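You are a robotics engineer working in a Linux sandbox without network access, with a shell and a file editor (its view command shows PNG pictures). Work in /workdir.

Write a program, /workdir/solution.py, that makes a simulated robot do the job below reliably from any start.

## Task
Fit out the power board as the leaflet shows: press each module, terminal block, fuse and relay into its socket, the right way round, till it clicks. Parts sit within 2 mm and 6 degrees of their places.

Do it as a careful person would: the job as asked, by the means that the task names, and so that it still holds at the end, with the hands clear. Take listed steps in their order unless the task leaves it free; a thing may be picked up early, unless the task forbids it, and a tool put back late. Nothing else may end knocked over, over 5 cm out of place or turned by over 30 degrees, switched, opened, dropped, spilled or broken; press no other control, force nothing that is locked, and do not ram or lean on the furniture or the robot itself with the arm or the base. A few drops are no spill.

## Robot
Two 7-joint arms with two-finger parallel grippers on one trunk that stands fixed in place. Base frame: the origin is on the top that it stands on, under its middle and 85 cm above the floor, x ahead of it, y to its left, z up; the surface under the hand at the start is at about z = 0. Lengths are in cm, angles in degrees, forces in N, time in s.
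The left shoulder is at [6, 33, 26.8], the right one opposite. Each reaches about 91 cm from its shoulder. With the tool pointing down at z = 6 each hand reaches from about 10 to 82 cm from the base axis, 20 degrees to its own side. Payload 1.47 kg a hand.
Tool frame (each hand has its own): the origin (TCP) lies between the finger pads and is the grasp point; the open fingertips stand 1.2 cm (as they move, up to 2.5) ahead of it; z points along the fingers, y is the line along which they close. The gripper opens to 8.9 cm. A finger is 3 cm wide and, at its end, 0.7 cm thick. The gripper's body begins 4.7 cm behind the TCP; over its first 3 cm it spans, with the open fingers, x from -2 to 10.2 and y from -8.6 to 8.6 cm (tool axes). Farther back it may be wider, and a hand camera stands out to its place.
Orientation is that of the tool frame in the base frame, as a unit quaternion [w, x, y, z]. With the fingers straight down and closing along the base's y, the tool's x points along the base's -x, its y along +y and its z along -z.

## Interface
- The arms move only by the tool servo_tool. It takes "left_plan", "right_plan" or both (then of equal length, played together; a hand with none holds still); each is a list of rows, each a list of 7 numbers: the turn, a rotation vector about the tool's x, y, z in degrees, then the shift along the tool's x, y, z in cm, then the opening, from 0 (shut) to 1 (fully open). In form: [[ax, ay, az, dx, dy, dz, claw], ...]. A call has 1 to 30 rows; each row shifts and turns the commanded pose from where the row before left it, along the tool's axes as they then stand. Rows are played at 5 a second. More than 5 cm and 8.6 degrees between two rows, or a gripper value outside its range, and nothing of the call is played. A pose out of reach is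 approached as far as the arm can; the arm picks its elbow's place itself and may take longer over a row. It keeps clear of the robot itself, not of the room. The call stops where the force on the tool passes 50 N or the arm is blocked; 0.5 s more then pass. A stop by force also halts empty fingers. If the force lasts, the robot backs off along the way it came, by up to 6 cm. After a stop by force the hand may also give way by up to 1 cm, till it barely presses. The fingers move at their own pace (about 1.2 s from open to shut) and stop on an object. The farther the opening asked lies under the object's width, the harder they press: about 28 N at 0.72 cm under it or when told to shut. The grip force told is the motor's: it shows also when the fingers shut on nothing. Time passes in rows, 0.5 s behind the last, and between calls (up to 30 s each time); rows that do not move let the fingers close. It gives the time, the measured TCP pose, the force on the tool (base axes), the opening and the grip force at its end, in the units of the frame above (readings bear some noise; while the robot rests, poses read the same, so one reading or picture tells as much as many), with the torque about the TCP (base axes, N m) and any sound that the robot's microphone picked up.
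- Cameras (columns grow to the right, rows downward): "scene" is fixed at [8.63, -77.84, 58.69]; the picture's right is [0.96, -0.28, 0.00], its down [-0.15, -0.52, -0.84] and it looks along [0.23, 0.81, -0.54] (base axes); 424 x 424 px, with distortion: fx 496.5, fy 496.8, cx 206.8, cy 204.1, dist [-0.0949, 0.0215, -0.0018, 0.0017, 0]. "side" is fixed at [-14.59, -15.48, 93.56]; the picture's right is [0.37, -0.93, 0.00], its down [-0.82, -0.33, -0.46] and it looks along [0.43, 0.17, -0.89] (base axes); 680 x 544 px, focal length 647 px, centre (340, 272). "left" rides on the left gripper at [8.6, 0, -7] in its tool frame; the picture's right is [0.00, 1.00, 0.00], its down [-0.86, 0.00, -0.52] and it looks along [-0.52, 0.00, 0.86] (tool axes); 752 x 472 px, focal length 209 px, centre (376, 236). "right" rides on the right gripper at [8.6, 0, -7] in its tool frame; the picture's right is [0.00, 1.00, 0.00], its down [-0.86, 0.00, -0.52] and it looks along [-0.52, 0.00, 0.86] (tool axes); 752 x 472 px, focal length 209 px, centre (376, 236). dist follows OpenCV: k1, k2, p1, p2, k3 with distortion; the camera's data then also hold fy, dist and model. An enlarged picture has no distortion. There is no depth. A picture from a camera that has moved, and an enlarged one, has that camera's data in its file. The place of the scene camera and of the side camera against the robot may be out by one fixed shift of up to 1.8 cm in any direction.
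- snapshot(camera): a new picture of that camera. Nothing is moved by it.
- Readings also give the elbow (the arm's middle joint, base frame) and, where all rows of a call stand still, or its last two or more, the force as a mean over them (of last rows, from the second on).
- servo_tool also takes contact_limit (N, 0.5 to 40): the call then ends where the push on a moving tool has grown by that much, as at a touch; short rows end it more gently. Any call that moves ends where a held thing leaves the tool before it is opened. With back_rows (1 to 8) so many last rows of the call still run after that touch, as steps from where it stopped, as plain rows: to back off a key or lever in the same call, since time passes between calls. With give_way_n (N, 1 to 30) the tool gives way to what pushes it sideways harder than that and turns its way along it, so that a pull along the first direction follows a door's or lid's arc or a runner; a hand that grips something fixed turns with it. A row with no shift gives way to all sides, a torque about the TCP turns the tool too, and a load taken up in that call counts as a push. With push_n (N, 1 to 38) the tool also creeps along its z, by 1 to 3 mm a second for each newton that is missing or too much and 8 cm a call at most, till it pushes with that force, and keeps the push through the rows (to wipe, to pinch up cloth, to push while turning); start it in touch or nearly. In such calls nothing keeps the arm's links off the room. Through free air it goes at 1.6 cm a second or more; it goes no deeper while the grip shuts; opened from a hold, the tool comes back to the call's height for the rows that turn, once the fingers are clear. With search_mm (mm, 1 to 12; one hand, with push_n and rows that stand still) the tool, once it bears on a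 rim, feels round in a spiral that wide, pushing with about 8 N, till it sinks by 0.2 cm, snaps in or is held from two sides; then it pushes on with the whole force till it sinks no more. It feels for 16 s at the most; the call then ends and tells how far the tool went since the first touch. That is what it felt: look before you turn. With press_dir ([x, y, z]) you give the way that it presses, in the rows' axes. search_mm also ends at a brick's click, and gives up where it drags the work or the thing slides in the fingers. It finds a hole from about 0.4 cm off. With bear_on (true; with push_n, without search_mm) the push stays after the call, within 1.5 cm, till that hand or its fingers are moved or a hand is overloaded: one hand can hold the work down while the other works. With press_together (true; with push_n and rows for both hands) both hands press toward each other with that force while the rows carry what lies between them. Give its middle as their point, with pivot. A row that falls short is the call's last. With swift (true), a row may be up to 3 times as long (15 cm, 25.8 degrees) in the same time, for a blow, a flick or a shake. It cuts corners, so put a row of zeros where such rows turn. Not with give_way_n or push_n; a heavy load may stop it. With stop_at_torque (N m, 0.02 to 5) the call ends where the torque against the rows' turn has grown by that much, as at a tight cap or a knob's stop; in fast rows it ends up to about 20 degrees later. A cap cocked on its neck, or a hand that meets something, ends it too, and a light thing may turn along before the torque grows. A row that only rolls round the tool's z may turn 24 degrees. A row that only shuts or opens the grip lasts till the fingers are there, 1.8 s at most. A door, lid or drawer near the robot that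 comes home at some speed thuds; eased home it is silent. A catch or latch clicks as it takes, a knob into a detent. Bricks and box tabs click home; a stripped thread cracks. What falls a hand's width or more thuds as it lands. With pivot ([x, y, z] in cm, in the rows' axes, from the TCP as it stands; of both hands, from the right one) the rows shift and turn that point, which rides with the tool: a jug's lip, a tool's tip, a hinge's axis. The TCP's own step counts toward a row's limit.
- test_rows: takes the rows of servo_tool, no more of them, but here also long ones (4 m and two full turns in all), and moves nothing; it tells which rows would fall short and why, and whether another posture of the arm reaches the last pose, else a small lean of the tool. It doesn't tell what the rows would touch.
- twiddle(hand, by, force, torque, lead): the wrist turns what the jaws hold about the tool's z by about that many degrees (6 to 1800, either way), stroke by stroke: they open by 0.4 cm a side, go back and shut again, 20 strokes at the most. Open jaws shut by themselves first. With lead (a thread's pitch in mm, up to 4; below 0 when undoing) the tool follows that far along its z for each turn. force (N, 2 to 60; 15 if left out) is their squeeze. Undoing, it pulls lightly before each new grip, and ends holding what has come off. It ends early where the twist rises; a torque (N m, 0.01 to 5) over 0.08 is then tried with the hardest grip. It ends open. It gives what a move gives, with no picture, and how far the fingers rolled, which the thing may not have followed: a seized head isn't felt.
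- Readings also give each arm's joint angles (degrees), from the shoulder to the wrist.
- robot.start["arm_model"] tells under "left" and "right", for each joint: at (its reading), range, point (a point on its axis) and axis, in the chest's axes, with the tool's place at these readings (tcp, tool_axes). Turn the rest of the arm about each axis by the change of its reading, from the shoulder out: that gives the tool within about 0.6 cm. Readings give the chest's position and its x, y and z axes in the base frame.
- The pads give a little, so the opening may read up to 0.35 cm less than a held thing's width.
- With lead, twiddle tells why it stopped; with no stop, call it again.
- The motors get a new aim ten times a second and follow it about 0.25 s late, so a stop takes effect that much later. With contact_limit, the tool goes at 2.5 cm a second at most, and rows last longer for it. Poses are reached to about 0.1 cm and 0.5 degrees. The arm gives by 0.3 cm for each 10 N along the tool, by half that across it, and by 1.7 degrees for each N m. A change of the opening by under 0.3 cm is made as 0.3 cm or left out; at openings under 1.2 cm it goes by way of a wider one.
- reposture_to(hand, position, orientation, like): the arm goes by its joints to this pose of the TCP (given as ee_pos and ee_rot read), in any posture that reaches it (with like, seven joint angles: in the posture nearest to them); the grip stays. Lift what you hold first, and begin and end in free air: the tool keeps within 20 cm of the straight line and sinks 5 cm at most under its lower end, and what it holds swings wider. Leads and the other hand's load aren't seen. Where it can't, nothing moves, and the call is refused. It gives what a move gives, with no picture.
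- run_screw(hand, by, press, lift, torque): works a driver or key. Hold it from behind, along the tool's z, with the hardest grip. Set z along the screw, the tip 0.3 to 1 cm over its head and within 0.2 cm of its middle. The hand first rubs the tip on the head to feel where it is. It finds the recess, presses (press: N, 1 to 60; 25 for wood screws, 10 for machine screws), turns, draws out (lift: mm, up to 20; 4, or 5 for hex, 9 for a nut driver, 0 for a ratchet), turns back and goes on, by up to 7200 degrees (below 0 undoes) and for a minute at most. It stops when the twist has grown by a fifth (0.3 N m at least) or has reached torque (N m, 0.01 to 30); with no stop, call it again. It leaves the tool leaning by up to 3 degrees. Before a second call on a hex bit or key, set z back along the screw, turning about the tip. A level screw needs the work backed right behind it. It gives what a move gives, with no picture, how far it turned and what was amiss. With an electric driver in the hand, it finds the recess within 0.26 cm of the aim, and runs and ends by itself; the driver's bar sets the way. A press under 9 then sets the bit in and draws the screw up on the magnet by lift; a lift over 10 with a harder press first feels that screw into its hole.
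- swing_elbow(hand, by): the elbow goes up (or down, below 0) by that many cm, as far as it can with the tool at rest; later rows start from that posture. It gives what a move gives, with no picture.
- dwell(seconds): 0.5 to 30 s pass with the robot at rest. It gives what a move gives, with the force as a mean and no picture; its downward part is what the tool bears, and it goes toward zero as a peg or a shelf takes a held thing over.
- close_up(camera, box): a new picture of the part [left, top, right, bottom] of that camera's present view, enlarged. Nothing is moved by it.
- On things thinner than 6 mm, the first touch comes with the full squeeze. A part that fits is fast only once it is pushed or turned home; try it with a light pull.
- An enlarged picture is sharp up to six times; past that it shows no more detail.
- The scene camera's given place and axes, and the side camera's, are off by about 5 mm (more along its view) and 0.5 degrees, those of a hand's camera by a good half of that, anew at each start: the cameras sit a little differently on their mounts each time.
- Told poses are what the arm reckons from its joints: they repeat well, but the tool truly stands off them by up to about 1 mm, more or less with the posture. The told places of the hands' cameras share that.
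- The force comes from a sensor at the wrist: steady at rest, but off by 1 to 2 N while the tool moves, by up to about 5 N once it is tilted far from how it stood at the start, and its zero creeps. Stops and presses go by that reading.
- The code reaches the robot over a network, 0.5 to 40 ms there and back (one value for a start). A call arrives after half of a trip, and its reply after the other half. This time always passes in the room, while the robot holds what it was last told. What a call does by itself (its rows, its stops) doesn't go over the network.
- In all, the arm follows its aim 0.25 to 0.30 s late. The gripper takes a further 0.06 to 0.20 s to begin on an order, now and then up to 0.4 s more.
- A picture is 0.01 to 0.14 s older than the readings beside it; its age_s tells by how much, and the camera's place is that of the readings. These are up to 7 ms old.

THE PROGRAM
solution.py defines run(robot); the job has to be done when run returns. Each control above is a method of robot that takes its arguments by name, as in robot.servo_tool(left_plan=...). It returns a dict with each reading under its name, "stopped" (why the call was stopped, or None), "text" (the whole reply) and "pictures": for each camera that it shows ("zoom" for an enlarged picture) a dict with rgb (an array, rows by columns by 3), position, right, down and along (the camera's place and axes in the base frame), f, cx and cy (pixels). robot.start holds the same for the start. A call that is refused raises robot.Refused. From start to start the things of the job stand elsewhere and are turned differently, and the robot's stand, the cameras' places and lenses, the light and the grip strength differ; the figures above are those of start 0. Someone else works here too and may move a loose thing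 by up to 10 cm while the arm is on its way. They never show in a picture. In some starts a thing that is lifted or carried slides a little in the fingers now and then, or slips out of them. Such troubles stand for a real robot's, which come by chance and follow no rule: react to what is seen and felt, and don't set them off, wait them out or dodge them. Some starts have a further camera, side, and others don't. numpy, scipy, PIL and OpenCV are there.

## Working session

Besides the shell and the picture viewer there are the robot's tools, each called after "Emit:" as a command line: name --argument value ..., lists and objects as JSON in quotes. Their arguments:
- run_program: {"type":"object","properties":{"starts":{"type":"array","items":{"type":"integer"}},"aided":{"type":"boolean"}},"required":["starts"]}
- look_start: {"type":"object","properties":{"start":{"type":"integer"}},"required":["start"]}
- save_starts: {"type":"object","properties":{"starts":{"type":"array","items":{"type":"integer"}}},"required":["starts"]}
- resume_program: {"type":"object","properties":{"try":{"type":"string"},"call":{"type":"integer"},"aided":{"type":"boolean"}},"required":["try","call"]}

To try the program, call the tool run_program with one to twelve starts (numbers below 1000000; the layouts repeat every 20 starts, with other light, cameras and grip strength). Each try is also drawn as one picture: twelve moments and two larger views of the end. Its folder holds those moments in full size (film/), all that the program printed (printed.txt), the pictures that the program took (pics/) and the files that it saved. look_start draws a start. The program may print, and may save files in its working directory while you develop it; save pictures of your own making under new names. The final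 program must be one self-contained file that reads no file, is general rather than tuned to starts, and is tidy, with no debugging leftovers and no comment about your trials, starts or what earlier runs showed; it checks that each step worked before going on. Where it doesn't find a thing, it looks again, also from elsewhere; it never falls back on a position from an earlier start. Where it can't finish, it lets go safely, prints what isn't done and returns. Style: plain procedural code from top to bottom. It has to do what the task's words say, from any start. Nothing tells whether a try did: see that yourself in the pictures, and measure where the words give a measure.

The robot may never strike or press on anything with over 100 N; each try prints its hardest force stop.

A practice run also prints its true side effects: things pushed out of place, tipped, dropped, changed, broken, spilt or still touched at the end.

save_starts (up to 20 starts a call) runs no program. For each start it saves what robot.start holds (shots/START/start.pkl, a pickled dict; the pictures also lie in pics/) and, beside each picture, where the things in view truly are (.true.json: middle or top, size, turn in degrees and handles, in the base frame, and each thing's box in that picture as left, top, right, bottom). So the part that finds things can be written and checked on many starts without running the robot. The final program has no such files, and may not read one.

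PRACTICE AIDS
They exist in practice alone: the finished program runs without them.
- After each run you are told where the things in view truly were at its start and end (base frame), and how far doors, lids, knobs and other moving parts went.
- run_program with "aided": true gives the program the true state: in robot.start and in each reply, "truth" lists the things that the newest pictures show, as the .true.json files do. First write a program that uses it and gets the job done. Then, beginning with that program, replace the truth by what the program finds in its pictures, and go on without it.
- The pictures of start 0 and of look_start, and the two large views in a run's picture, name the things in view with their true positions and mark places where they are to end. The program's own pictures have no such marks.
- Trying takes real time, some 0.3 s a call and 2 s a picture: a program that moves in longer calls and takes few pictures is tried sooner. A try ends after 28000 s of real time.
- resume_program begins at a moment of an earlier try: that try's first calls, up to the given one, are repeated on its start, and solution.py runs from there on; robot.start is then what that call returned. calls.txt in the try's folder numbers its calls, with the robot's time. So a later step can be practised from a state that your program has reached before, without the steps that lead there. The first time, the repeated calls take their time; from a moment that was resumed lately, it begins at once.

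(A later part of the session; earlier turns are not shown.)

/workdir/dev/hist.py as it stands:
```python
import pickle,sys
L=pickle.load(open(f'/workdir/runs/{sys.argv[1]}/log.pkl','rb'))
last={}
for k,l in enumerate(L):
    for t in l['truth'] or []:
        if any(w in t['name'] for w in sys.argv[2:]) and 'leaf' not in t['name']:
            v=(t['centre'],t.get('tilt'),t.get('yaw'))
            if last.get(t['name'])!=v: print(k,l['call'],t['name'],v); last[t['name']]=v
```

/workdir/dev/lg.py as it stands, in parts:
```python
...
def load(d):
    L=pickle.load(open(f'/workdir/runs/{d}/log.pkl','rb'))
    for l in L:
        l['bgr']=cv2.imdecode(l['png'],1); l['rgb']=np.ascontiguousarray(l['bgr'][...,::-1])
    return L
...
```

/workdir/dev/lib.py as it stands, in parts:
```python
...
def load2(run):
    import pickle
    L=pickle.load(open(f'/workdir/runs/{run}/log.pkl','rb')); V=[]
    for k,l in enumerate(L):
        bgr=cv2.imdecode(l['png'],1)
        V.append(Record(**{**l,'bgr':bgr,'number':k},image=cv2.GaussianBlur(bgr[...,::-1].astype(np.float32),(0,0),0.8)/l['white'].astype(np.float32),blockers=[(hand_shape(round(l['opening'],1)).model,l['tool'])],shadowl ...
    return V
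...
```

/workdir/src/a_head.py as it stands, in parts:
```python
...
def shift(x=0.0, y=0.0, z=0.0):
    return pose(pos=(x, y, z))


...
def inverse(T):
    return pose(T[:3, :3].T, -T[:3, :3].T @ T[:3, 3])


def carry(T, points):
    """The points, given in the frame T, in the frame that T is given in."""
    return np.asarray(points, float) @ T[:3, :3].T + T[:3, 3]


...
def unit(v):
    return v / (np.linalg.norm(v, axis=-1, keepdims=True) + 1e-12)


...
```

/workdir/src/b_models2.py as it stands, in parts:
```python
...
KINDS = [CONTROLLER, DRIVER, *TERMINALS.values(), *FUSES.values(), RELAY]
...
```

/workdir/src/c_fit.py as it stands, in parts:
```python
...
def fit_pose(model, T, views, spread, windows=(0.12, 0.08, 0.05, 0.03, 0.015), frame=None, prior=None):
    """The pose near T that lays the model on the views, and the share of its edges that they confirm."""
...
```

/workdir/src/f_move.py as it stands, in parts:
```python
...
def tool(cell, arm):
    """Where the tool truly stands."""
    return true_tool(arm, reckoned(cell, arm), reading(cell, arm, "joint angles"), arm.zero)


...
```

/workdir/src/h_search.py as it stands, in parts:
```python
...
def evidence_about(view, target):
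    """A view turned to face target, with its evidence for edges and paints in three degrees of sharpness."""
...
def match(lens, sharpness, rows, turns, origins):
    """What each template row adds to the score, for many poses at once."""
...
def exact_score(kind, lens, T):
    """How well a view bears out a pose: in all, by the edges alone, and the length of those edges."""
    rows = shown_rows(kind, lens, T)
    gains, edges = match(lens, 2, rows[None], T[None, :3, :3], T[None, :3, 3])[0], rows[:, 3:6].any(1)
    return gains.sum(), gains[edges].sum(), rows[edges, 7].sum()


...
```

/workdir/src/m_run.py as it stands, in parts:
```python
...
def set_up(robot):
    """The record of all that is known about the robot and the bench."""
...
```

```bash
cd /workdir && cat dv.sh; sed -n 318,352p runs/033_start116/dev.txt | cut -c1-230; cat dev/vw.py | head -20
```

```text
#!/bin/bash
# usage: dv.sh run from-regex to-regex
awk "/$2/,/$3/" runs/$1/dev.txt | sed -E "s/(left|right) joints allow a turn about the tool's z of: \[[^]]*\]( \| )?//g; s/<run<<module>//; s/<run//; s/the force on the tool changed by as much as was asked.*/TOUCH/; s/\{'contact_limit': ([0-9.]+)\}/cl\1/; s/ +/ /g" | cut -c1-${4:-220}
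#332 t421.2 slide_over<grasp<hand_over l {'contact_limit': 3} [ 38.9  -18.68  23.25] F [ 1.5  0.1 -0.3] w 1.67 g 0.1  
#333 t422.6 set_fingers<grasp<hand_over l  [ 38.89 -18.68  23.25] F [ 1.2  0.1 -0.4] w 0.51 g 26.5  
#334 t423.8 set_fingers<release<open_and_leave r  [ 38.34 -23.3   20.91] F [-0.3 -0.2 -0.1] w 1.67 g 0.1  
#335 t427.1 open_and_leave<hand_over<fit_once r {'contact_limit': 10} [ 37.69 -29.71  17.98] F [-0.3  0.   0. ] w 1.67 g 0.0  
   track track<seen_in_hand v [81] sup 0.30 d(tool) [-0.01 -0.04 -0.01] [-0.03 -0.01 -0.06]
#338 t431.9 swing<travel<park r  [ 27.51 -57.99  30.36] q [  8 -41 -41 129 -26  86  -2]  
#339 t434.3 swing<travel<visit l  [27.1   4.07 12.78] q [-17 -35  69 146  40  56 113]  
   track track<seen_in_hand v [82] sup 0.30 d(tool) [-0.   -0.04  0.  ] [-0.17  0.03  0.16]
   board_nearby v 83 [ 0.06 -0.06 -0.01] [-0.   -0.   -0.05]
#343 t438.0 put_in<fit_once<fit_part l {'contact_limit': 5} [27.25  3.96  8.11] F [ 0.1 -0.5 -0.5] w 0.51 g 26.3  
   track track<seen_in_hand v [84] sup 0.27 d(tool) [-0. -0. -0.] [-0.09 -0.04  0.14]
   board_nearby v 85 [ 0.03 -0.04  0.  ] [0.01 0.01 0.04]
#347 t440.2 try_socket<put_in<fit_once l {'contact_limit': 4} [27.15  3.98  7.23] F [ 0.4 -0.7 -0.8] w 0.51 g 26.8  
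#348 t441.8 try_socket<put_in<fit_once l {'contact_limit': 3} [27.34  3.88  7.22] F [ 0.3 -0.4  3.4] w 0.0 g 21.5 stopped in row 5 (left hand): the force on the tool changed by as much as was asked; the commanded pose now lies on 
#349 t442.6 press<try_socket<put_in l  [27.3   3.9   7.19] F [ 0.6 -1.   4.2] w 0.0 g 23.0  
#350 t443.4 press<try_socket<put_in l  [27.28  3.88  7.11] F [0.5 0.4 7.1] w 0.0 g 22.1  
#351 t444.1 press<try_socket<put_in l  [27.34  3.88  7.06] F [ 0.8 -0.3  9.5] w 0.0 g 22.3  
#352 t444.9 press<try_socket<put_in l  [27.47  3.88  7.01] F [ 1.3  1.2 13.1] w 0.0 g 23.3  
#353 t445.7 press<try_socket<put_in l  [27.48  3.88  7.  ] F [ 1.1  1.1 14.6] w 0.0 g 22.9  
#354 t446.5 press<try_socket<put_in l  [27.52  3.88  6.98] F [ 1.6  1.7 16.9] w 0.0 g 23.1  
#355 t447.3 press<try_socket<put_in l  [27.67  3.88  6.97] F [ 1.8  1.  18.8] w 0.0 g 21.7  
#356 t448.1 press<try_socket<put_in l  [27.71  3.89  6.93] F [ 3.1  0.6 20.7] w 0.0 g 22.5  
#357 t448.8 press<try_socket<put_in l  [27.9   3.91  6.87] F [ 5.2  1.5 21.4] w 0.0 g 22.7  
#358 t449.6 press<try_socket<put_in l  [28.31  3.91  6.69] F [13.  -0.4 16.1] w 0.0 g 22.6  
#359 t450.4 press<try_socket<put_in l  [27.51  4.35  5.55] F [-1.4 -0.6 -2.4] w 0.0 g 22.8  
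#360 t451.2 try_socket<put_in<fit_once l  [27.49  4.4   5.47] F [ 1.1 -0.7  0. ] w 0.0 g 23.0  
   TRY aside 0 clicked False height -0.82 home z 6.26
SETBACK check_hold<put_in<fit_once the red blade fuse is no longer squarely between the fingers
#362 t454.4 set_fingers<back_off<recover l  [27.58  4.37  5.66] F [0.1 0.7 5.4] w 1.27 g 0.0  
#363 t457.6 back_off<recover<recover l {'contact_limit': 12} [27.57  4.38 11.91] F [ 0.4 -0.2 -0.9] w 1.27 g 0.1  
#364 t460.9 swing<travel<visit l  [27.12  5.93 20.07] q [ -5 -34  49 141  30  68 -21]  
#365 t464.3 swing<travel<visit l  [26.6  10.92 27.15] q [  14  -33   23  136   17   82 -150]  
   pose_in blue blade fuse [86] [16.79 10.36 -0.01] tilt 64 score 5.3 merit 0.29 lead 0.2
   pose_in yellow blade fuse [86] [11.12 24.32  0.12] tilt 95 score 5.2 merit 0.27 lead 0.3
   pose_in plug-in relay [87] [30.77 18.47  2.26] tilt 2 score 15.5 merit 0.45 lead 0.1
# usage: vw.py run view... ; overlays of the last fit
import sys; exec(open('/workdir/dev/lib.py').read()); sys.path.insert(0,'/workdir/dev'); from mont import mont
V=load2(sys.argv[1]); K={k.name:k for k in KINDS}; ims=[]
for a in sys.argv[2:]:
    v=V[int(a.rstrip('rp'))]; im=show(v)
    if not a.endswith('r'):
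        for name,T,T0 in v.fits[-1:]:
            for p in outline(K[name].model,T0 if a.endswith('p') else T,v).pixel: cv2.circle(im,tuple((p*16).round().astype(int)),16,(255,0,255),-1,cv2.LINE_AA,4)
    cv2.putText(im,a+' '+v.caller[:40],(5,20),0,0.6,(0,255,255),2); ims.append(im)
mont(ims,2 if len(ims)<5 else 3,scale=0.85 if len(ims)<5 else 0.62)
```

```bash
cd /workdir && cat > dev/t_drift.py <<'E'
import re,glob,numpy as np,sys
out=[]
for f in sorted(glob.glob('/workdir/runs/02[3-6]_*/dev.txt')+glob.glob('/workdir/runs/03[3-9]_*/dev.txt')):
    P=[];W=[];kind=None
    for l in open(f):
        if l.startswith('===== ') and 'RESULT' not in l: kind=l[6:].split(' t ')[0]
        m=re.match(r'#\d+ t\S+ (press<try_socket|try_socket).*?\[\s*(\S+)\s+(\S+)\s+(\S+?)\s*\] F .* w (\S+)',l)
        if m: P.append([float(x) for x in m.groups()[1:4]]); W.append(float(m.group(5)))
        if 'TRY aside' in l:
            P=np.array(P); out.append((kind,'True' in l,np.linalg.norm(P[1:-1,:2]-P[1,:2],axis=1).max(),np.ptp(W[:-1]),len(P)-3,f[14:-8])); P=[];W=[]
for k in sorted({o[0] for o in out}):
    d=np.array([o[2:5] for o in out if o[0]==k and o[1]]); print(k,len(d),'drift',np.percentile(d[:,0],[50,90,100]).round(2),'w',d[:,1].max().round(2),'steps',np.percentile(d[:,2],[50,100]))
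for o in out:
    if not o[1]: print(o[0],round(o[2],2),round(o[3],2),o[4:])
E
python3 dev/t_drift.py; for r in 111 119 117; do echo "--- $r"; grep -nE "SETBACK|PLAN|EXC|STANDING|TRY.*False" runs/033_start$r/dev.txt | grep -B3 -A1 -E "SETBACK" | cut -c1-170; done
```

```text
blue blade fuse 38 drift [0.07 0.12 0.15] w 0.05 steps [ 8. 10.]
controller module 38 drift [0.06 0.08 0.15] w 0.06 steps [ 9. 11.]
driver module 38 drift [0.05 0.08 0.17] w 0.04 steps [ 9. 12.]
large terminal block 38 drift [0.06 0.1  0.25] w 0.05 steps [ 8. 11.]
plug-in relay 76 drift [0.05 0.11 0.19] w 0.0 steps [15. 17.]
red blade fuse 36 drift [0.07 0.11 0.13] w 0.04 steps [ 8. 11.]
small terminal block 37 drift [0.04 0.1  0.17] w 0.04 steps [ 6. 10.]
yellow blade fuse 38 drift [0.08 0.13 0.17] w 0.0 steps [8. 9.]
yellow blade fuse 0.15 0.0 (8, '023_start71')
plug-in relay 0.02 0.0 (8, '024_start92')
plug-in relay 0.06 0.0 (8, '024_start93')
driver module 0.04 0.0 (6, '026_start102')
large terminal block 0.04 0.0 (6, '026_start103')
yellow blade fuse 0.1 0.0 (6, '026_start104')
plug-in relay 0.06 0.0 (8, '026_start104')
blue blade fuse 0.16 0.04 (15, '033_start111')
blue blade fuse 0.13 0.0 (6, '033_start111')
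yellow blade fuse 0.04 0.0 (4, '033_start111')
plug-in relay 0.04 0.0 (10, '033_start111')
driver module 0.14 0.0 (9, '033_start116')
red blade fuse 0.97 0.51 (11, '033_start116')
controller module 0.04 0.0 (11, '033_start117')
blue blade fuse 0.09 0.0 (9, '033_start117')
plug-in relay 0.06 0.0 (7, '033_start121')
--- 111
311:PLAN plan_pinch none 0.8s
312:PLAN plan_drag none 6.4s
313:PLAN plan_pinch none 0.8s
314:SETBACK bring_out<fit_once<fit_part neither hand can get at the red blade fuse
334:PLAN plan_direct none 0.3s
--
424:PLAN plan_handover none 0.4s
425:PLAN plan_pinch right ax2 w2.16/3.4 f0.54 tip [ 0.21 -0.85  0.16] z [ 1.   -0.   -0.05] cost -15.7  2.0s
426:PLAN plan_drag none 0.1s
446:SETBACK pick_up<bring_out<fit_once the blue blade fuse did not come up: stopped in row 3 (right hand): the held thing left the tool; the commanded pose is now the mea
467:PLAN plan_direct none 0.5s
--
569:   TRY aside 0 clicked False height -0.32 home z 6.44
576:   STANDING None
580:   STANDING None
582:SETBACK see_home<fit_once<fit_part the blue blade fuse did not go home
623:PLAN plan_direct none 0.9s
--- 119
244:PLAN plan_handover none 0.3s
245:PLAN plan_pinch right ax1 w1.90/3.1 f0.81 tip [-0.05 -0.01 -0.67] z [-0.82 -0.01 -0.57] cost -24.0  1.1s
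246:PLAN plan_drag right ax1 w0.00/0.0 f0.44 tip [0.25 0.01 1.18] z [-0.82 -0.01 -0.57] cost -12.8 [-5.2  3.   0. ] 0.4s
260:SETBACK slide_over<pinch<pick_up the fingers met something on their way to the red blade fuse
281:PLAN plan_direct none 0.3s
282:PLAN plan_handover none 0.3s
283:PLAN plan_pinch right ax1 w1.90/3.1 f0.76 tip [-0.42  0.01 -0.61] z [ 0.65  0.01 -0.76] cost -22.3  1.0s
284:PLAN plan_drag right ax2 w0.00/0.0 f0.44 tip [-0.25 -0.    1.18] z [ 0.82  0.01 -0.57] cost -12.8 [-5.2  3.   0. ] 0.3s
298:SETBACK slide_over<pinch<pick_up the fingers met something on their way to the red blade fuse
321:PLAN plan_pinch right ax1 w1.90/3.1 f0.69 tip [-0.94  0.   -0.48] z [ 0.35  0.01 -0.94] cost -19.7  1.0s
--
416:PLAN plan_drag right ax1 w0.00/0.0 f0.49 tip [0.66 0.94 1.6 ] z [-0.95  0.23  0.21] cost -14.0 [4.24 4.24 0.  ] 0.5s
444:PLAN plan_direct none 0.5s
445:PLAN plan_handover right ax1 w1.86/3.1 f0.28 tip [ 0.15  0.   -1.04] z [ 1.    0.   -0.05] cost -18.0  2.7s 
481:SETBACK park<hand_over<fit_once the right arm finds no way to its resting place
485:SETBACK park<put_down<recover the right arm finds no way to its resting place
489:SETBACK park<put_down<recover the right arm finds no way to its resting place
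506:PLAN plan_direct none 0.8s
--- 117
80:PLAN plan_direct left ax1 w1.81/3.0 f0.81 tip [ 0.55  0.   -0.08] z [ 0.  0. -1.] cost -19.8  0.6s
97:SETBACK swing<travel<visit the left arm was stopped on its way: stopped (left hand): the held thing left the tool; the commanded pose is now the measured one
125:PLAN plan_direct none 0.4s
126:PLAN plan_handover right ax1 w1.81/3.0 f0.88 tip [0.4  0.   0.69] z [-0.11  0.    0.99] cost -24.4  3.7s 
138:SETBACK close_in<pick_up<fit_once the controller module is no longer where it was
162:PLAN plan_direct none 0.5s
163:PLAN plan_handover left ax1 w1.81/3.0 f0.88 tip [0.4  0.   0.69] z [-0.11  0.    0.99] cost -24.2  4.3s 
209:SETBACK open_and_leave<hand_over<fit_once the left hand did not get where it was sent: out of reach
245:PLAN plan_direct left ax1 w1.81/3.0 f0.82 tip [ 0.    0.   -0.08] z [ 0.  0. -1.] cost -20.6  0.6s
```

```bash
cd /workdir && F='s/\{.contact_limit.: ([0-9.]+)\}/cl\1/; s/the force on the tool changed by as much as was asked.*/TOUCH/; s/ +/ /g'; sed -n 528,582p runs/033_start111/dev.txt | sed -E "$F" | cut -c1-150; python3 dev/hist.py 033_start111 'blue blade' | tail -12; echo; sed -n 474,490p runs/033_start119/dev.txt | sed -E "$F" | cut -c1-150;  echo; sed -n 203,216p runs/033_start117/dev.txt | sed -E "$F" | cut -c1-250
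```

```text
#533 t739.5 close_in<hand_over<fit_once r cl6 [ 24.02 -22.55 13.11] F [ 0.9 2.3 -0.5] w 1.68 g 0.0 
 track track<close_in v [104, 105] sup 0.39 d(tool) [-0. -0. -0.] [-0. -0. -0.]
#536 t741.5 close_in<hand_over<fit_once r cl6 [ 23.78 -22.34 12.99] F [1.3 2.3 0.1] w 1.68 g 0.1 
#537 t742.9 slide_over<grasp<hand_over r cl3 [ 23.08 -21.8 12.5 ] F [1.2 2.7 0. ] w 1.68 g 0.1 
#538 t744.0 set_fingers<grasp<hand_over r [ 23.07 -21.82 12.47] F [ 1.1 2.1 -0.1] w 0.52 g 26.7 
#539 t745.0 set_fingers<release<open_and_leave l [ 20.05 -18.06 12.33] F [ 0. -0.1 -1.3] w 3.04 g 0.1 
#540 t748.4 open_and_leave<hand_over<fit_once l cl10 [ 20.66 -13.58 17.61] F [-0.2 0.3 -1.4] w 3.04 g 0.0 
 track track<seen_in_hand v [106] sup 0.22 d(tool) [-0.31 -0.01 0.26] [-0.13 -0.09 0.1 ]
 route left 5 0.2s
#543 t751.9 swing<travel<park l [23.14 2.25 26.13] q [-52 48 134 138 -44 80 56] 
#544 t753.7 swing<travel<park l [18.25 11.86 11.25] q [ -8 0 87 142 -20 80 46] 
#545 t755.4 swing<travel<park l [16.43 9.04 24.95] q [ 36 -46 39 145 3 78 36] 
#546 t756.7 swing<travel<park l [27.66 34.97 32.8 ] q [ 18 -58 8 149 -26 91 16] 
#547 t757.9 swing<travel<park l [29.31 49.54 31. ] q [ -2 -60 -10 154 -36 73 12] 
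#548 t759.4 swing<travel<park l [27.54 57.92 30.47] q [ 8 -41 -41 129 -26 86 -1] 
 route right 2 0.1s
#549 t761.1 swing<travel<visit r [ 18.2 -16.61 15.62] q [ 74 -2 -62 148 31 94 156] 
#550 t763.8 swing<travel<visit r [21.93 5.52 13.06] q [ 39 -2 29 136 1 46 157] 
 track track<seen_in_hand v [107] sup 0.42 d(tool) [-0.02 -0.01 -0.08] [-0.15 0.02 0.14]
 board_nearby v 108 [ 0.07 0.01 -0.01] [ 0.01 -0. -0.03]
#554 t767.5 put_in<fit_once<fit_part r cl5 [22.02 5.5 8.29] F [0.1 0.3 0.2] w 0.52 g 26.1 
 track track<seen_in_hand v [109] sup 0.42 d(tool) [-0. -0.01 -0. ] [-0.08 -0.03 0.03]
 board_nearby v 110 [ 0.1 -0.02 -0. ] [-0.01 -0. -0.09]
#558 t769.7 try_socket<put_in<fit_once r cl4 [22.1 5.45 7.37] F [ 0.4 0.4 -0.1] w 0.52 g 26.4 
#559 t772.1 try_socket<put_in<fit_once r cl3 [22.09 5.48 6.77] F [0.4 0.4 0.2] w 0.52 g 26.3 stopped in row 8 (right hand): TOUCH
#560 t772.9 press<try_socket<put_in r [22.11 5.5 6.76] F [ 0.3 -0.3 2.4] w 0.52 g 26.5 
#561 t773.7 press<try_socket<put_in r [22.13 5.57 6.75] F [-0.3 -1.6 6.8] w 0.52 g 26.6 
#562 t774.5 press<try_socket<put_in r [22.13 5.58 6.75] F [ 0.1 -1.5 8.7] w 0.52 g 26.1 
#563 t775.2 press<try_socket<put_in r [22.13 5.58 6.75] F [-1. -1.7 12.8] w 0.52 g 26.9 
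#564 t776.0 press<try_socket<put_in r [22.14 5.59 6.75] F [-1.4 -2.7 15.3] w 0.52 g 26.4 
#565 t776.8 press<try_socket<put_in r [22.13 5.59 6.74] F [-0.4 -1.5 16.4] w 0.52 g 26.6 
#566 t777.5 press<try_socket<put_in r [22.14 5.59 6.74] F [-0.8 -2.7 19. ] w 0.52 g 26.7 
#567 t778.3 press<try_socket<put_in r [22.16 5.6 6.74] F [-1.5 -2.4 20.7] w 0.52 g 26.0 
#568 t779.1 press<try_socket<put_in r [22.16 5.6 6.74] F [-0.8 -1.9 24.2] w 0.52 g 26.2 
#569 t779.8 press<try_socket<put_in r [22.18 5.61 6.73] F [-0.7 -3. 26.5] w 0.52 g 26.5 
#570 t780.6 press<try_socket<put_in r [22.11 5.6 6.55] F [-0.4 -0.5 24.7] w 0.52 g 25.8 
#571 t781.4 press<try_socket<put_in r [22.09 5.61 6.54] F [-0.4 -1.9 27.6] w 0.52 g 26.6 
#572 t782.1 press<try_socket<put_in r [22.09 5.61 6.54] F [-0.7 -1. 29.2] w 0.52 g 26.4 
#573 t782.9 press<try_socket<put_in r [22.1 5.61 6.54] F [-1.2 -2.2 31.8] w 0.52 g 26.7 
#574 t783.7 press<try_socket<put_in r [22.1 5.64 6.12] F [ 0.3 0.6 24.2] w 0.48 g 26.3 
#575 t784.5 try_socket<put_in<fit_once r [22.06 5.68 6.14] F [0.2 0.3 0.6] w 0.48 g 26.3 
 TRY aside 0 clicked False height -0.32 home z 6.44
 track track<seen_in_hand v [111] sup 0.43 d(tool) [-0.01 -0.01 -0.62] [-0. -0.17 -0.01]
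#578 t786.8 set_fingers<release<open_and_leave r [22.07 5.67 6.14] F [0.4 0.2 0. ] w 1.68 g 0.1 
#579 t788.6 open_and_leave<put_in<fit_once r cl10 [21.99 5.62 9.14] F [ 0.5 0.2 -0.2] w 1.68 g 0.1 
 board_nearby v 112 [ 0.11 0.05 -0.01] [-0. -0.01 -0.09]
 track track<standing_in_socket v [113] sup -0.13 d(tool) [-0. 0.01 -0.05] [ 0.68 0.39 -0.48]
 track track<standing_in_socket v [113] sup -0.17 d(tool) [0. 0.01 0.12] [ 1.82 0.79 -0.03]
 STANDING None
 board_nearby v 114 [ 0.11 0.05 -0.01] [-0. -0.01 -0.1 ]
 track track<standing_in_socket v [115] sup -0.14 d(tool) [ 0. 0.03 -0.06] [1.94 0.43 0.26]
 track track<standing_in_socket v [115] sup -0.21 d(tool) [0. 0. 0.] [-0.01 -0.01 0.02]
 STANDING None
#588 t794.7 see_home<fit_once<fit_part r [22. 5.58 13.68] F [ 0.1 0.2 -0.1] w 1.68 g 0.1 
SETBACK see_home<fit_once<fit_part the blue blade fuse did not go home
131 674 blue blade fuse ([23.6, 3.5, 3.4], 130, 5.0)
149 739 blue blade fuse ([28.7, 4.0, 10.8], 129, 5.0)
150 746 blue blade fuse ([25.7, -21.2, 12.1], 76, 72.0)
151 748 blue blade fuse ([25.8, -21.2, 12.1], 76, 72.0)
153 753 blue blade fuse ([25.7, -21.2, 12.1], 76, 72.0)
154 760 blue blade fuse ([25.7, -21.2, 12.1], 76, 74.0)
155 768 blue blade fuse ([22.1, 5.9, 9.9], 1, 90.0)
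157 772 blue blade fuse ([22.1, 5.9, 5.3], 1, 90.0)
159 784 blue blade fuse ([22.3, 6.1, 3.9], 3, 91.0)
160 787 blue blade fuse ([22.1, 6.0, 5.3], 4, 90.0)
162 805 blue blade fuse ([22.1, 5.8, 3.3], 1, 90.0)
177 893 blue blade fuse ([22.1, 5.8, 3.3], 0, 90.0)

#480 t668.0 set_fingers<grasp<hand_over l [ 22.04 -18.16 16.95] F [-0.1 0.2 0. ] w 0.52 g 26.6 
#481 t669.2 set_fingers<release<open_and_leave r [ 25.11 -21.2 14.99] F [ 0.7 0.8 -0.5] w 3.03 g 0.0 
#482 t672.5 open_and_leave<hand_over<fit_once r cl10 [ 29.15 -24.89 19.35] F [ 0.6 1. -0.5] w 3.03 g 0.1 
 track track<seen_in_hand v [100] sup 0.25 d(tool) [-0.03 0.05 -0.02] [ 0.18 0.47 -0.05]
 route right None 0.7s
 route right None 0.8s
 route right None 0.6s
SETBACK park<hand_over<fit_once the right arm finds no way to its resting place
 route right None 0.7s
 route right None 0.8s
 route right None 1.0s
SETBACK park<put_down<recover the right arm finds no way to its resting place
 route right None 0.7s
 route right None 0.7s
 route right None 0.6s
SETBACK park<put_down<recover the right arm finds no way to its resting place
#488 t691.7 set_down_here<recover<recover l cl4 [ 21.98 -18.11 4.95] F [ 0.3 -0.1 0.2] w 0.52 g 26.3 

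 track track<close_in v [41, 42] sup 0.42 d(tool) [ 0.01 0. -0.02] [-0. -0. 0.]
#181 t276.2 close_in<hand_over<fit_once r cl6 [ 21.14 -24.18 24.54] F [ 0.2 -0.3 0.2] w 5.45 g 0.0 
#182 t277.8 slide_over<grasp<hand_over r cl3 [ 20.2 -23.18 24.97] F [ 0.2 -0.3 -0.1] w 5.45 g 0.1 
#183 t279.6 set_fingers<grasp<hand_over r [ 20.21 -23.18 24.92] F [0. 0.1 0.1] w 4.16 g 26.7 
#184 t280.8 set_fingers<release<open_and_leave l [ 17.63 -20.49 26.79] F [ 0. -0.6 0.1] w 3.04 g 0.1 
#185 t283.3 open_and_leave<hand_over<fit_once l cl10 [ 14.77 -17.52 28.59] F [ 0.1 -0.9 0.2] w 3.04 g 0.3 left hand out of reach, approached as far as the arm can: row 6 (row 6: the arm would meet the robot's body; short by 0.8 cm and 0.0 degrees) 
SETBACK open_and_leave<hand_over<fit_once the left hand did not get where it was sent: out of reach
#187 t286.1 back_off<recover<recover l cl12 [ 14.77 -17.53 28.59] F [ 0.1 -0.8 0.1] w 3.04 g 0.0 left hand out of reach, approached as far as the arm can: row 1 (row 1: the arm would meet the robot's body; short by 1.4 cm and 0.0 degrees) 
 route left 2 0.0s
#188 t287.6 swing<travel<park l [33.72 8.54 41.19] q [ 16 -56 44 148 -46 49 76] 
#189 t289.0 swing<travel<park l [24.32 29.72 33.31] q [ 12 -79 27 156 -12 86 40] 
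#190 t291.2 swing<travel<park l [27.57 57.94 30.43] q [ 8 -40 -41 129 -26 86 -2] 
 route right 2 0.0s
#191 t293.9 swing<travel<visit r [ 27.82 -26.69 15.89] q [ 71 -38 -70 145 -7 82 -54] 
```

```bash
cd /workdir && export OMP_NUM_THREADS=1 && python3 dev/hist.py 033_start111 'blue blade' | awk '$1>=98 && $1<=125' ; python3 dev/vw.py 033_start111 105 106 107 109 111 113r
```

```text
101 522 blue blade fuse ([20.9, -14.2, 8.6], 87, -82.0)
102 528 blue blade fuse ([20.9, -20.4, 11.2], 64, 37.0)
106 542 blue blade fuse ([21.0, -20.4, 11.2], 64, 37.0)
107 552 blue blade fuse ([22.0, 5.4, 10.2], 1, 90.0)
109 556 blue blade fuse ([22.0, 5.5, 5.5], 1, 90.0)
111 577 blue blade fuse ([22.1, 5.6, 3.9], 1, 90.0)
112 581 blue blade fuse ([23.1, 5.4, 2.7], 119, 95.0)
```

View /tmp/m.png

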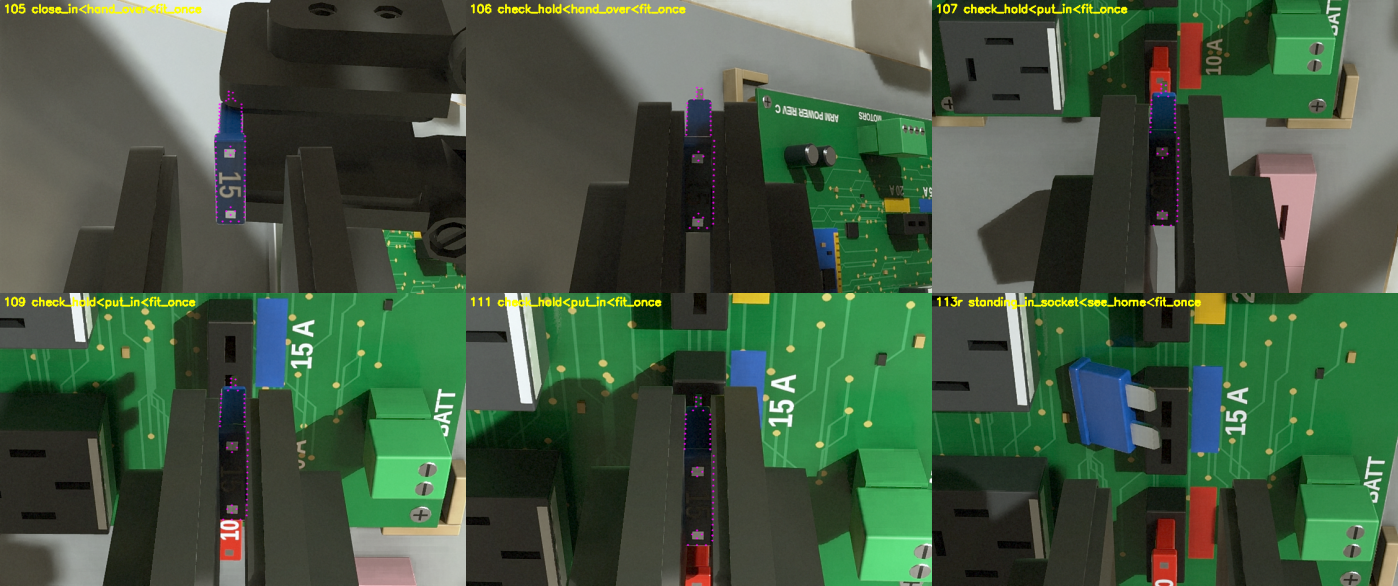

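```bash
cd /workdir && cat > dev/t_touch.py <<'E'
import re,glob,numpy as np,sys
out=[]
for f in sorted(glob.glob('/workdir/runs/02[3-6]_*/dev.txt')+glob.glob('/workdir/runs/03[3-9]_*/dev.txt')):
    P=[];kind=None
    for l in open(f):
        if l.startswith('===== ') and 'RESULT' not in l: kind=l[6:].split(' t ')[0]
        m=re.match(r'#\d+ t\S+ (press<try_socket|try_socket).*?\[\s*(\S+)\s+(\S+)\s+(\S+?)\s*\] F \[\s*(\S+)\s+(\S+)\s+(\S+?)\s*\]',l)
        if m: P.append([float(x) for x in m.groups()[1:]])
        if 'TRY aside' in l:
            P=np.array(P); pins={'f':.65,'m':.6,'b':.8,'r':1.1}[kind.split()[-1][0]]
            H=P[:,2]-P[0,2]+pins+.3; F=P[:,5]-P[0,5]; k=np.argmax(F[2:]>4)+2
            out.append((kind.split()[-1] if 'fuse' in kind else kind,'True' in l,H[k],H[-3],H[-2],F[1:-1].max(),f[14:-8],l.split()[2])); P=[]
for k in sorted({o[0] for o in out}):
    d=np.array([o[2:6] for o in out if o[0]==k and o[1]]); print(k,len(d),'height at 4N',np.percentile(d[:,0],[0,10,50,75,90,100]).round(2),'before click',np.percentile(d[:,1],[0,50,100]).round(2),'after',np.percentile(d[:,2],[0,50,100]).round(2),'F',np.percentile(d[:,3],[0,50,100]).round(0))
for o in out:
    if not o[1]: print(o[0],np.round(o[2:6],2),o[6:])
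E
python3 dev/t_touch.py; grep -c STANDING runs/02[3-6]_*/dev.txt runs/033*/dev.txt | grep -v ":0"
cat > dev/t_slide.py <<'E'
from lib import *
import pickle
V=load2('033_start111'); cell=set_up(Record(start=pickle.load(open('/workdir/shots/0/start.pkl','rb')))); K={k.name:k for k in KINDS}
T0=None
for n in (106,107,109):
    v=V[n]; v.shadowless=True; name,T,P=v.fits[-1]; kind=K[name]
    if T0 is None: T0=inverse(v.tool)@P
    B=v.tool@T0; los=unit(carry(B,kind.middle)-v.eye[:3,3]); lens=evidence_about(v,carry(B,kind.middle))
    print(n,'los',los@v.tool[:3,:3],'down',-v.tool[2,:3])
    for d in (-.4,-.2,0,.2,.4,.6):
        S=shift(*los*d)@B; F,s=fit_pose(kind.model,S,[v],(.03,.03,.03,1,1,1),(.06,.04,.03,.015))
        print('  ',d,np.round(exact_score(kind,lens,F),2),round(s,2),(F-B)[:3,3]@v.tool[:3,:3])
E
cd dev; OMP_NUM_THREADS=1 python3 t_slide.py
```

```text
controller module 38 height at 4N [0.43 0.51 0.56 0.59 0.61 0.66] before click [0.21 0.29 0.42] after [-0.1   0.02  0.13] F [13. 15. 19.]
driver module 38 height at 4N [0.42 0.47 0.54 0.58 0.61 0.67] before click [0.17 0.27 0.54] after [-0.08 -0.02  0.16] F [13. 15. 30.]
fuse 112 height at 4N [0.32 0.47 0.55 0.59 0.64 0.73] before click [0.06 0.28 0.48] after [-0.22 -0.02  0.21] F [10. 14. 19.]
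large terminal block 38 height at 4N [0.1  0.13 0.2  0.25 0.54 0.84] before click [0.03 0.17 0.53] after [-0.06  0.08  0.44] F [14. 16. 18.]
plug-in relay 76 height at 4N [0.58 0.68 0.76 0.79 0.82 1.05] before click [0.18 0.32 0.44] after [-0.19 -0.04  0.05] F [20. 22. 24.]
small terminal block 37 height at 4N [0.09 0.14 0.2  0.23 0.28 0.82] before click [0.06 0.18 0.31] after [-0.04  0.08  0.2 ] F [11. 16. 17.]
fuse [ 0.73  0.71  0.71 18.4 ] ('023_start71', '0')
plug-in relay [ 1.03  1.03  1.03 18.8 ] ('024_start92', '0')
plug-in relay [ 1.12  1.12  1.12 19.5 ] ('024_start93', '0')
driver module [ 0.58  0.49  0.49 18.2 ] ('026_start102', '0')
large terminal block [ 0.8   0.79  0.79 18.1 ] ('026_start103', '0')
fuse [ 0.6   0.59  0.59 18.5 ] ('026_start104', '0')
plug-in relay [ 1.1  1.1  1.1 20.3] ('026_start104', '0')
fuse [ 0.33  0.12 -0.3  31.9 ] ('033_start111', '0')
fuse [ 0.46  0.46  0.43 18.1 ] ('033_start111', '0')
fuse [ 0.61  0.59  0.56 18.1 ] ('033_start111', '0')
plug-in relay [ 1.07  1.06  1.06 19.3 ] ('033_start111', '0')
driver module [ 0.58  0.52  0.52 18.6 ] ('033_start116', '0')
fuse [ 0.91  0.41 -0.73 22.2 ] ('033_start116', '0')
controller module [ 0.51  0.48  0.47 18.5 ] ('033_start117', '0')
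fuse [ 0.57  0.58  0.58 18.8 ] ('033_start117', '0')
plug-in relay [ 1.07  1.06  1.06 18.3 ] ('033_start121', '0')
runs/033_start111/dev.txt:2
106 los [-0.643 -0.004  0.766] down [-0.505 -0.731  0.46 ]
   -0.4 [-0.34  0.33  4.55] 0.42 [ 0.259 -0.016 -0.305]
   -0.2 [-0.75 -0.03  3.1 ] 0.43 [ 0.133  0.002 -0.148]
   0 [-0.66  0.02  3.1 ] 0.47 [-0.005  0.002 -0.004]
   0.2 [-0.25  0.41  4.55] 0.44 [-0.128 -0.005  0.155]
   0.4 [-0.22  0.4   4.55] 0.47 [-0.257 -0.006  0.307]
   0.6 [-0.17  0.42  4.55] 0.52 [-0.387 -0.007  0.459]
107 los [-0.643 -0.004  0.766] down [-0.006  0.001  1.   ]
   -0.4 [0.33 0.97 4.55] 0.52 [ 0.259 -0.019 -0.305]
   -0.2 [0.23 0.87 4.55] 0.49 [ 0.133 -0.01  -0.148]
   0 [0.29 0.92 4.55] 0.51 [-0.003 -0.007 -0.001]
   0.2 [0.41 1.02 4.55] 0.5 [-0.13  -0.008  0.154]
   0.4 [0.43 1.02 4.55] 0.53 [-0.257 -0.008  0.307]
   0.6 [0.43 1.   4.55] 0.55 [-0.384 -0.008  0.461]
109 los [-0.643 -0.004  0.766] down [0.002 0.    1.   ]
   -0.4 [0.28 0.91 4.55] 0.43 [ 0.258 -0.01  -0.305]
   -0.2 [0.21 0.78 4.55] 0.46 [ 0.134 -0.012 -0.147]
   0 [0.32 0.87 4.55] 0.5 [-0.003 -0.014 -0.002]
   0.2 [0.44 0.99 4.55] 0.51 [-0.129 -0.014  0.154]
   0.4 [0.48 1.02 4.55] 0.51 [-0.256 -0.013  0.308]
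   0.6 [0.49 1.02 4.55] 0.52 [-0.384 -0.011  0.462]
```

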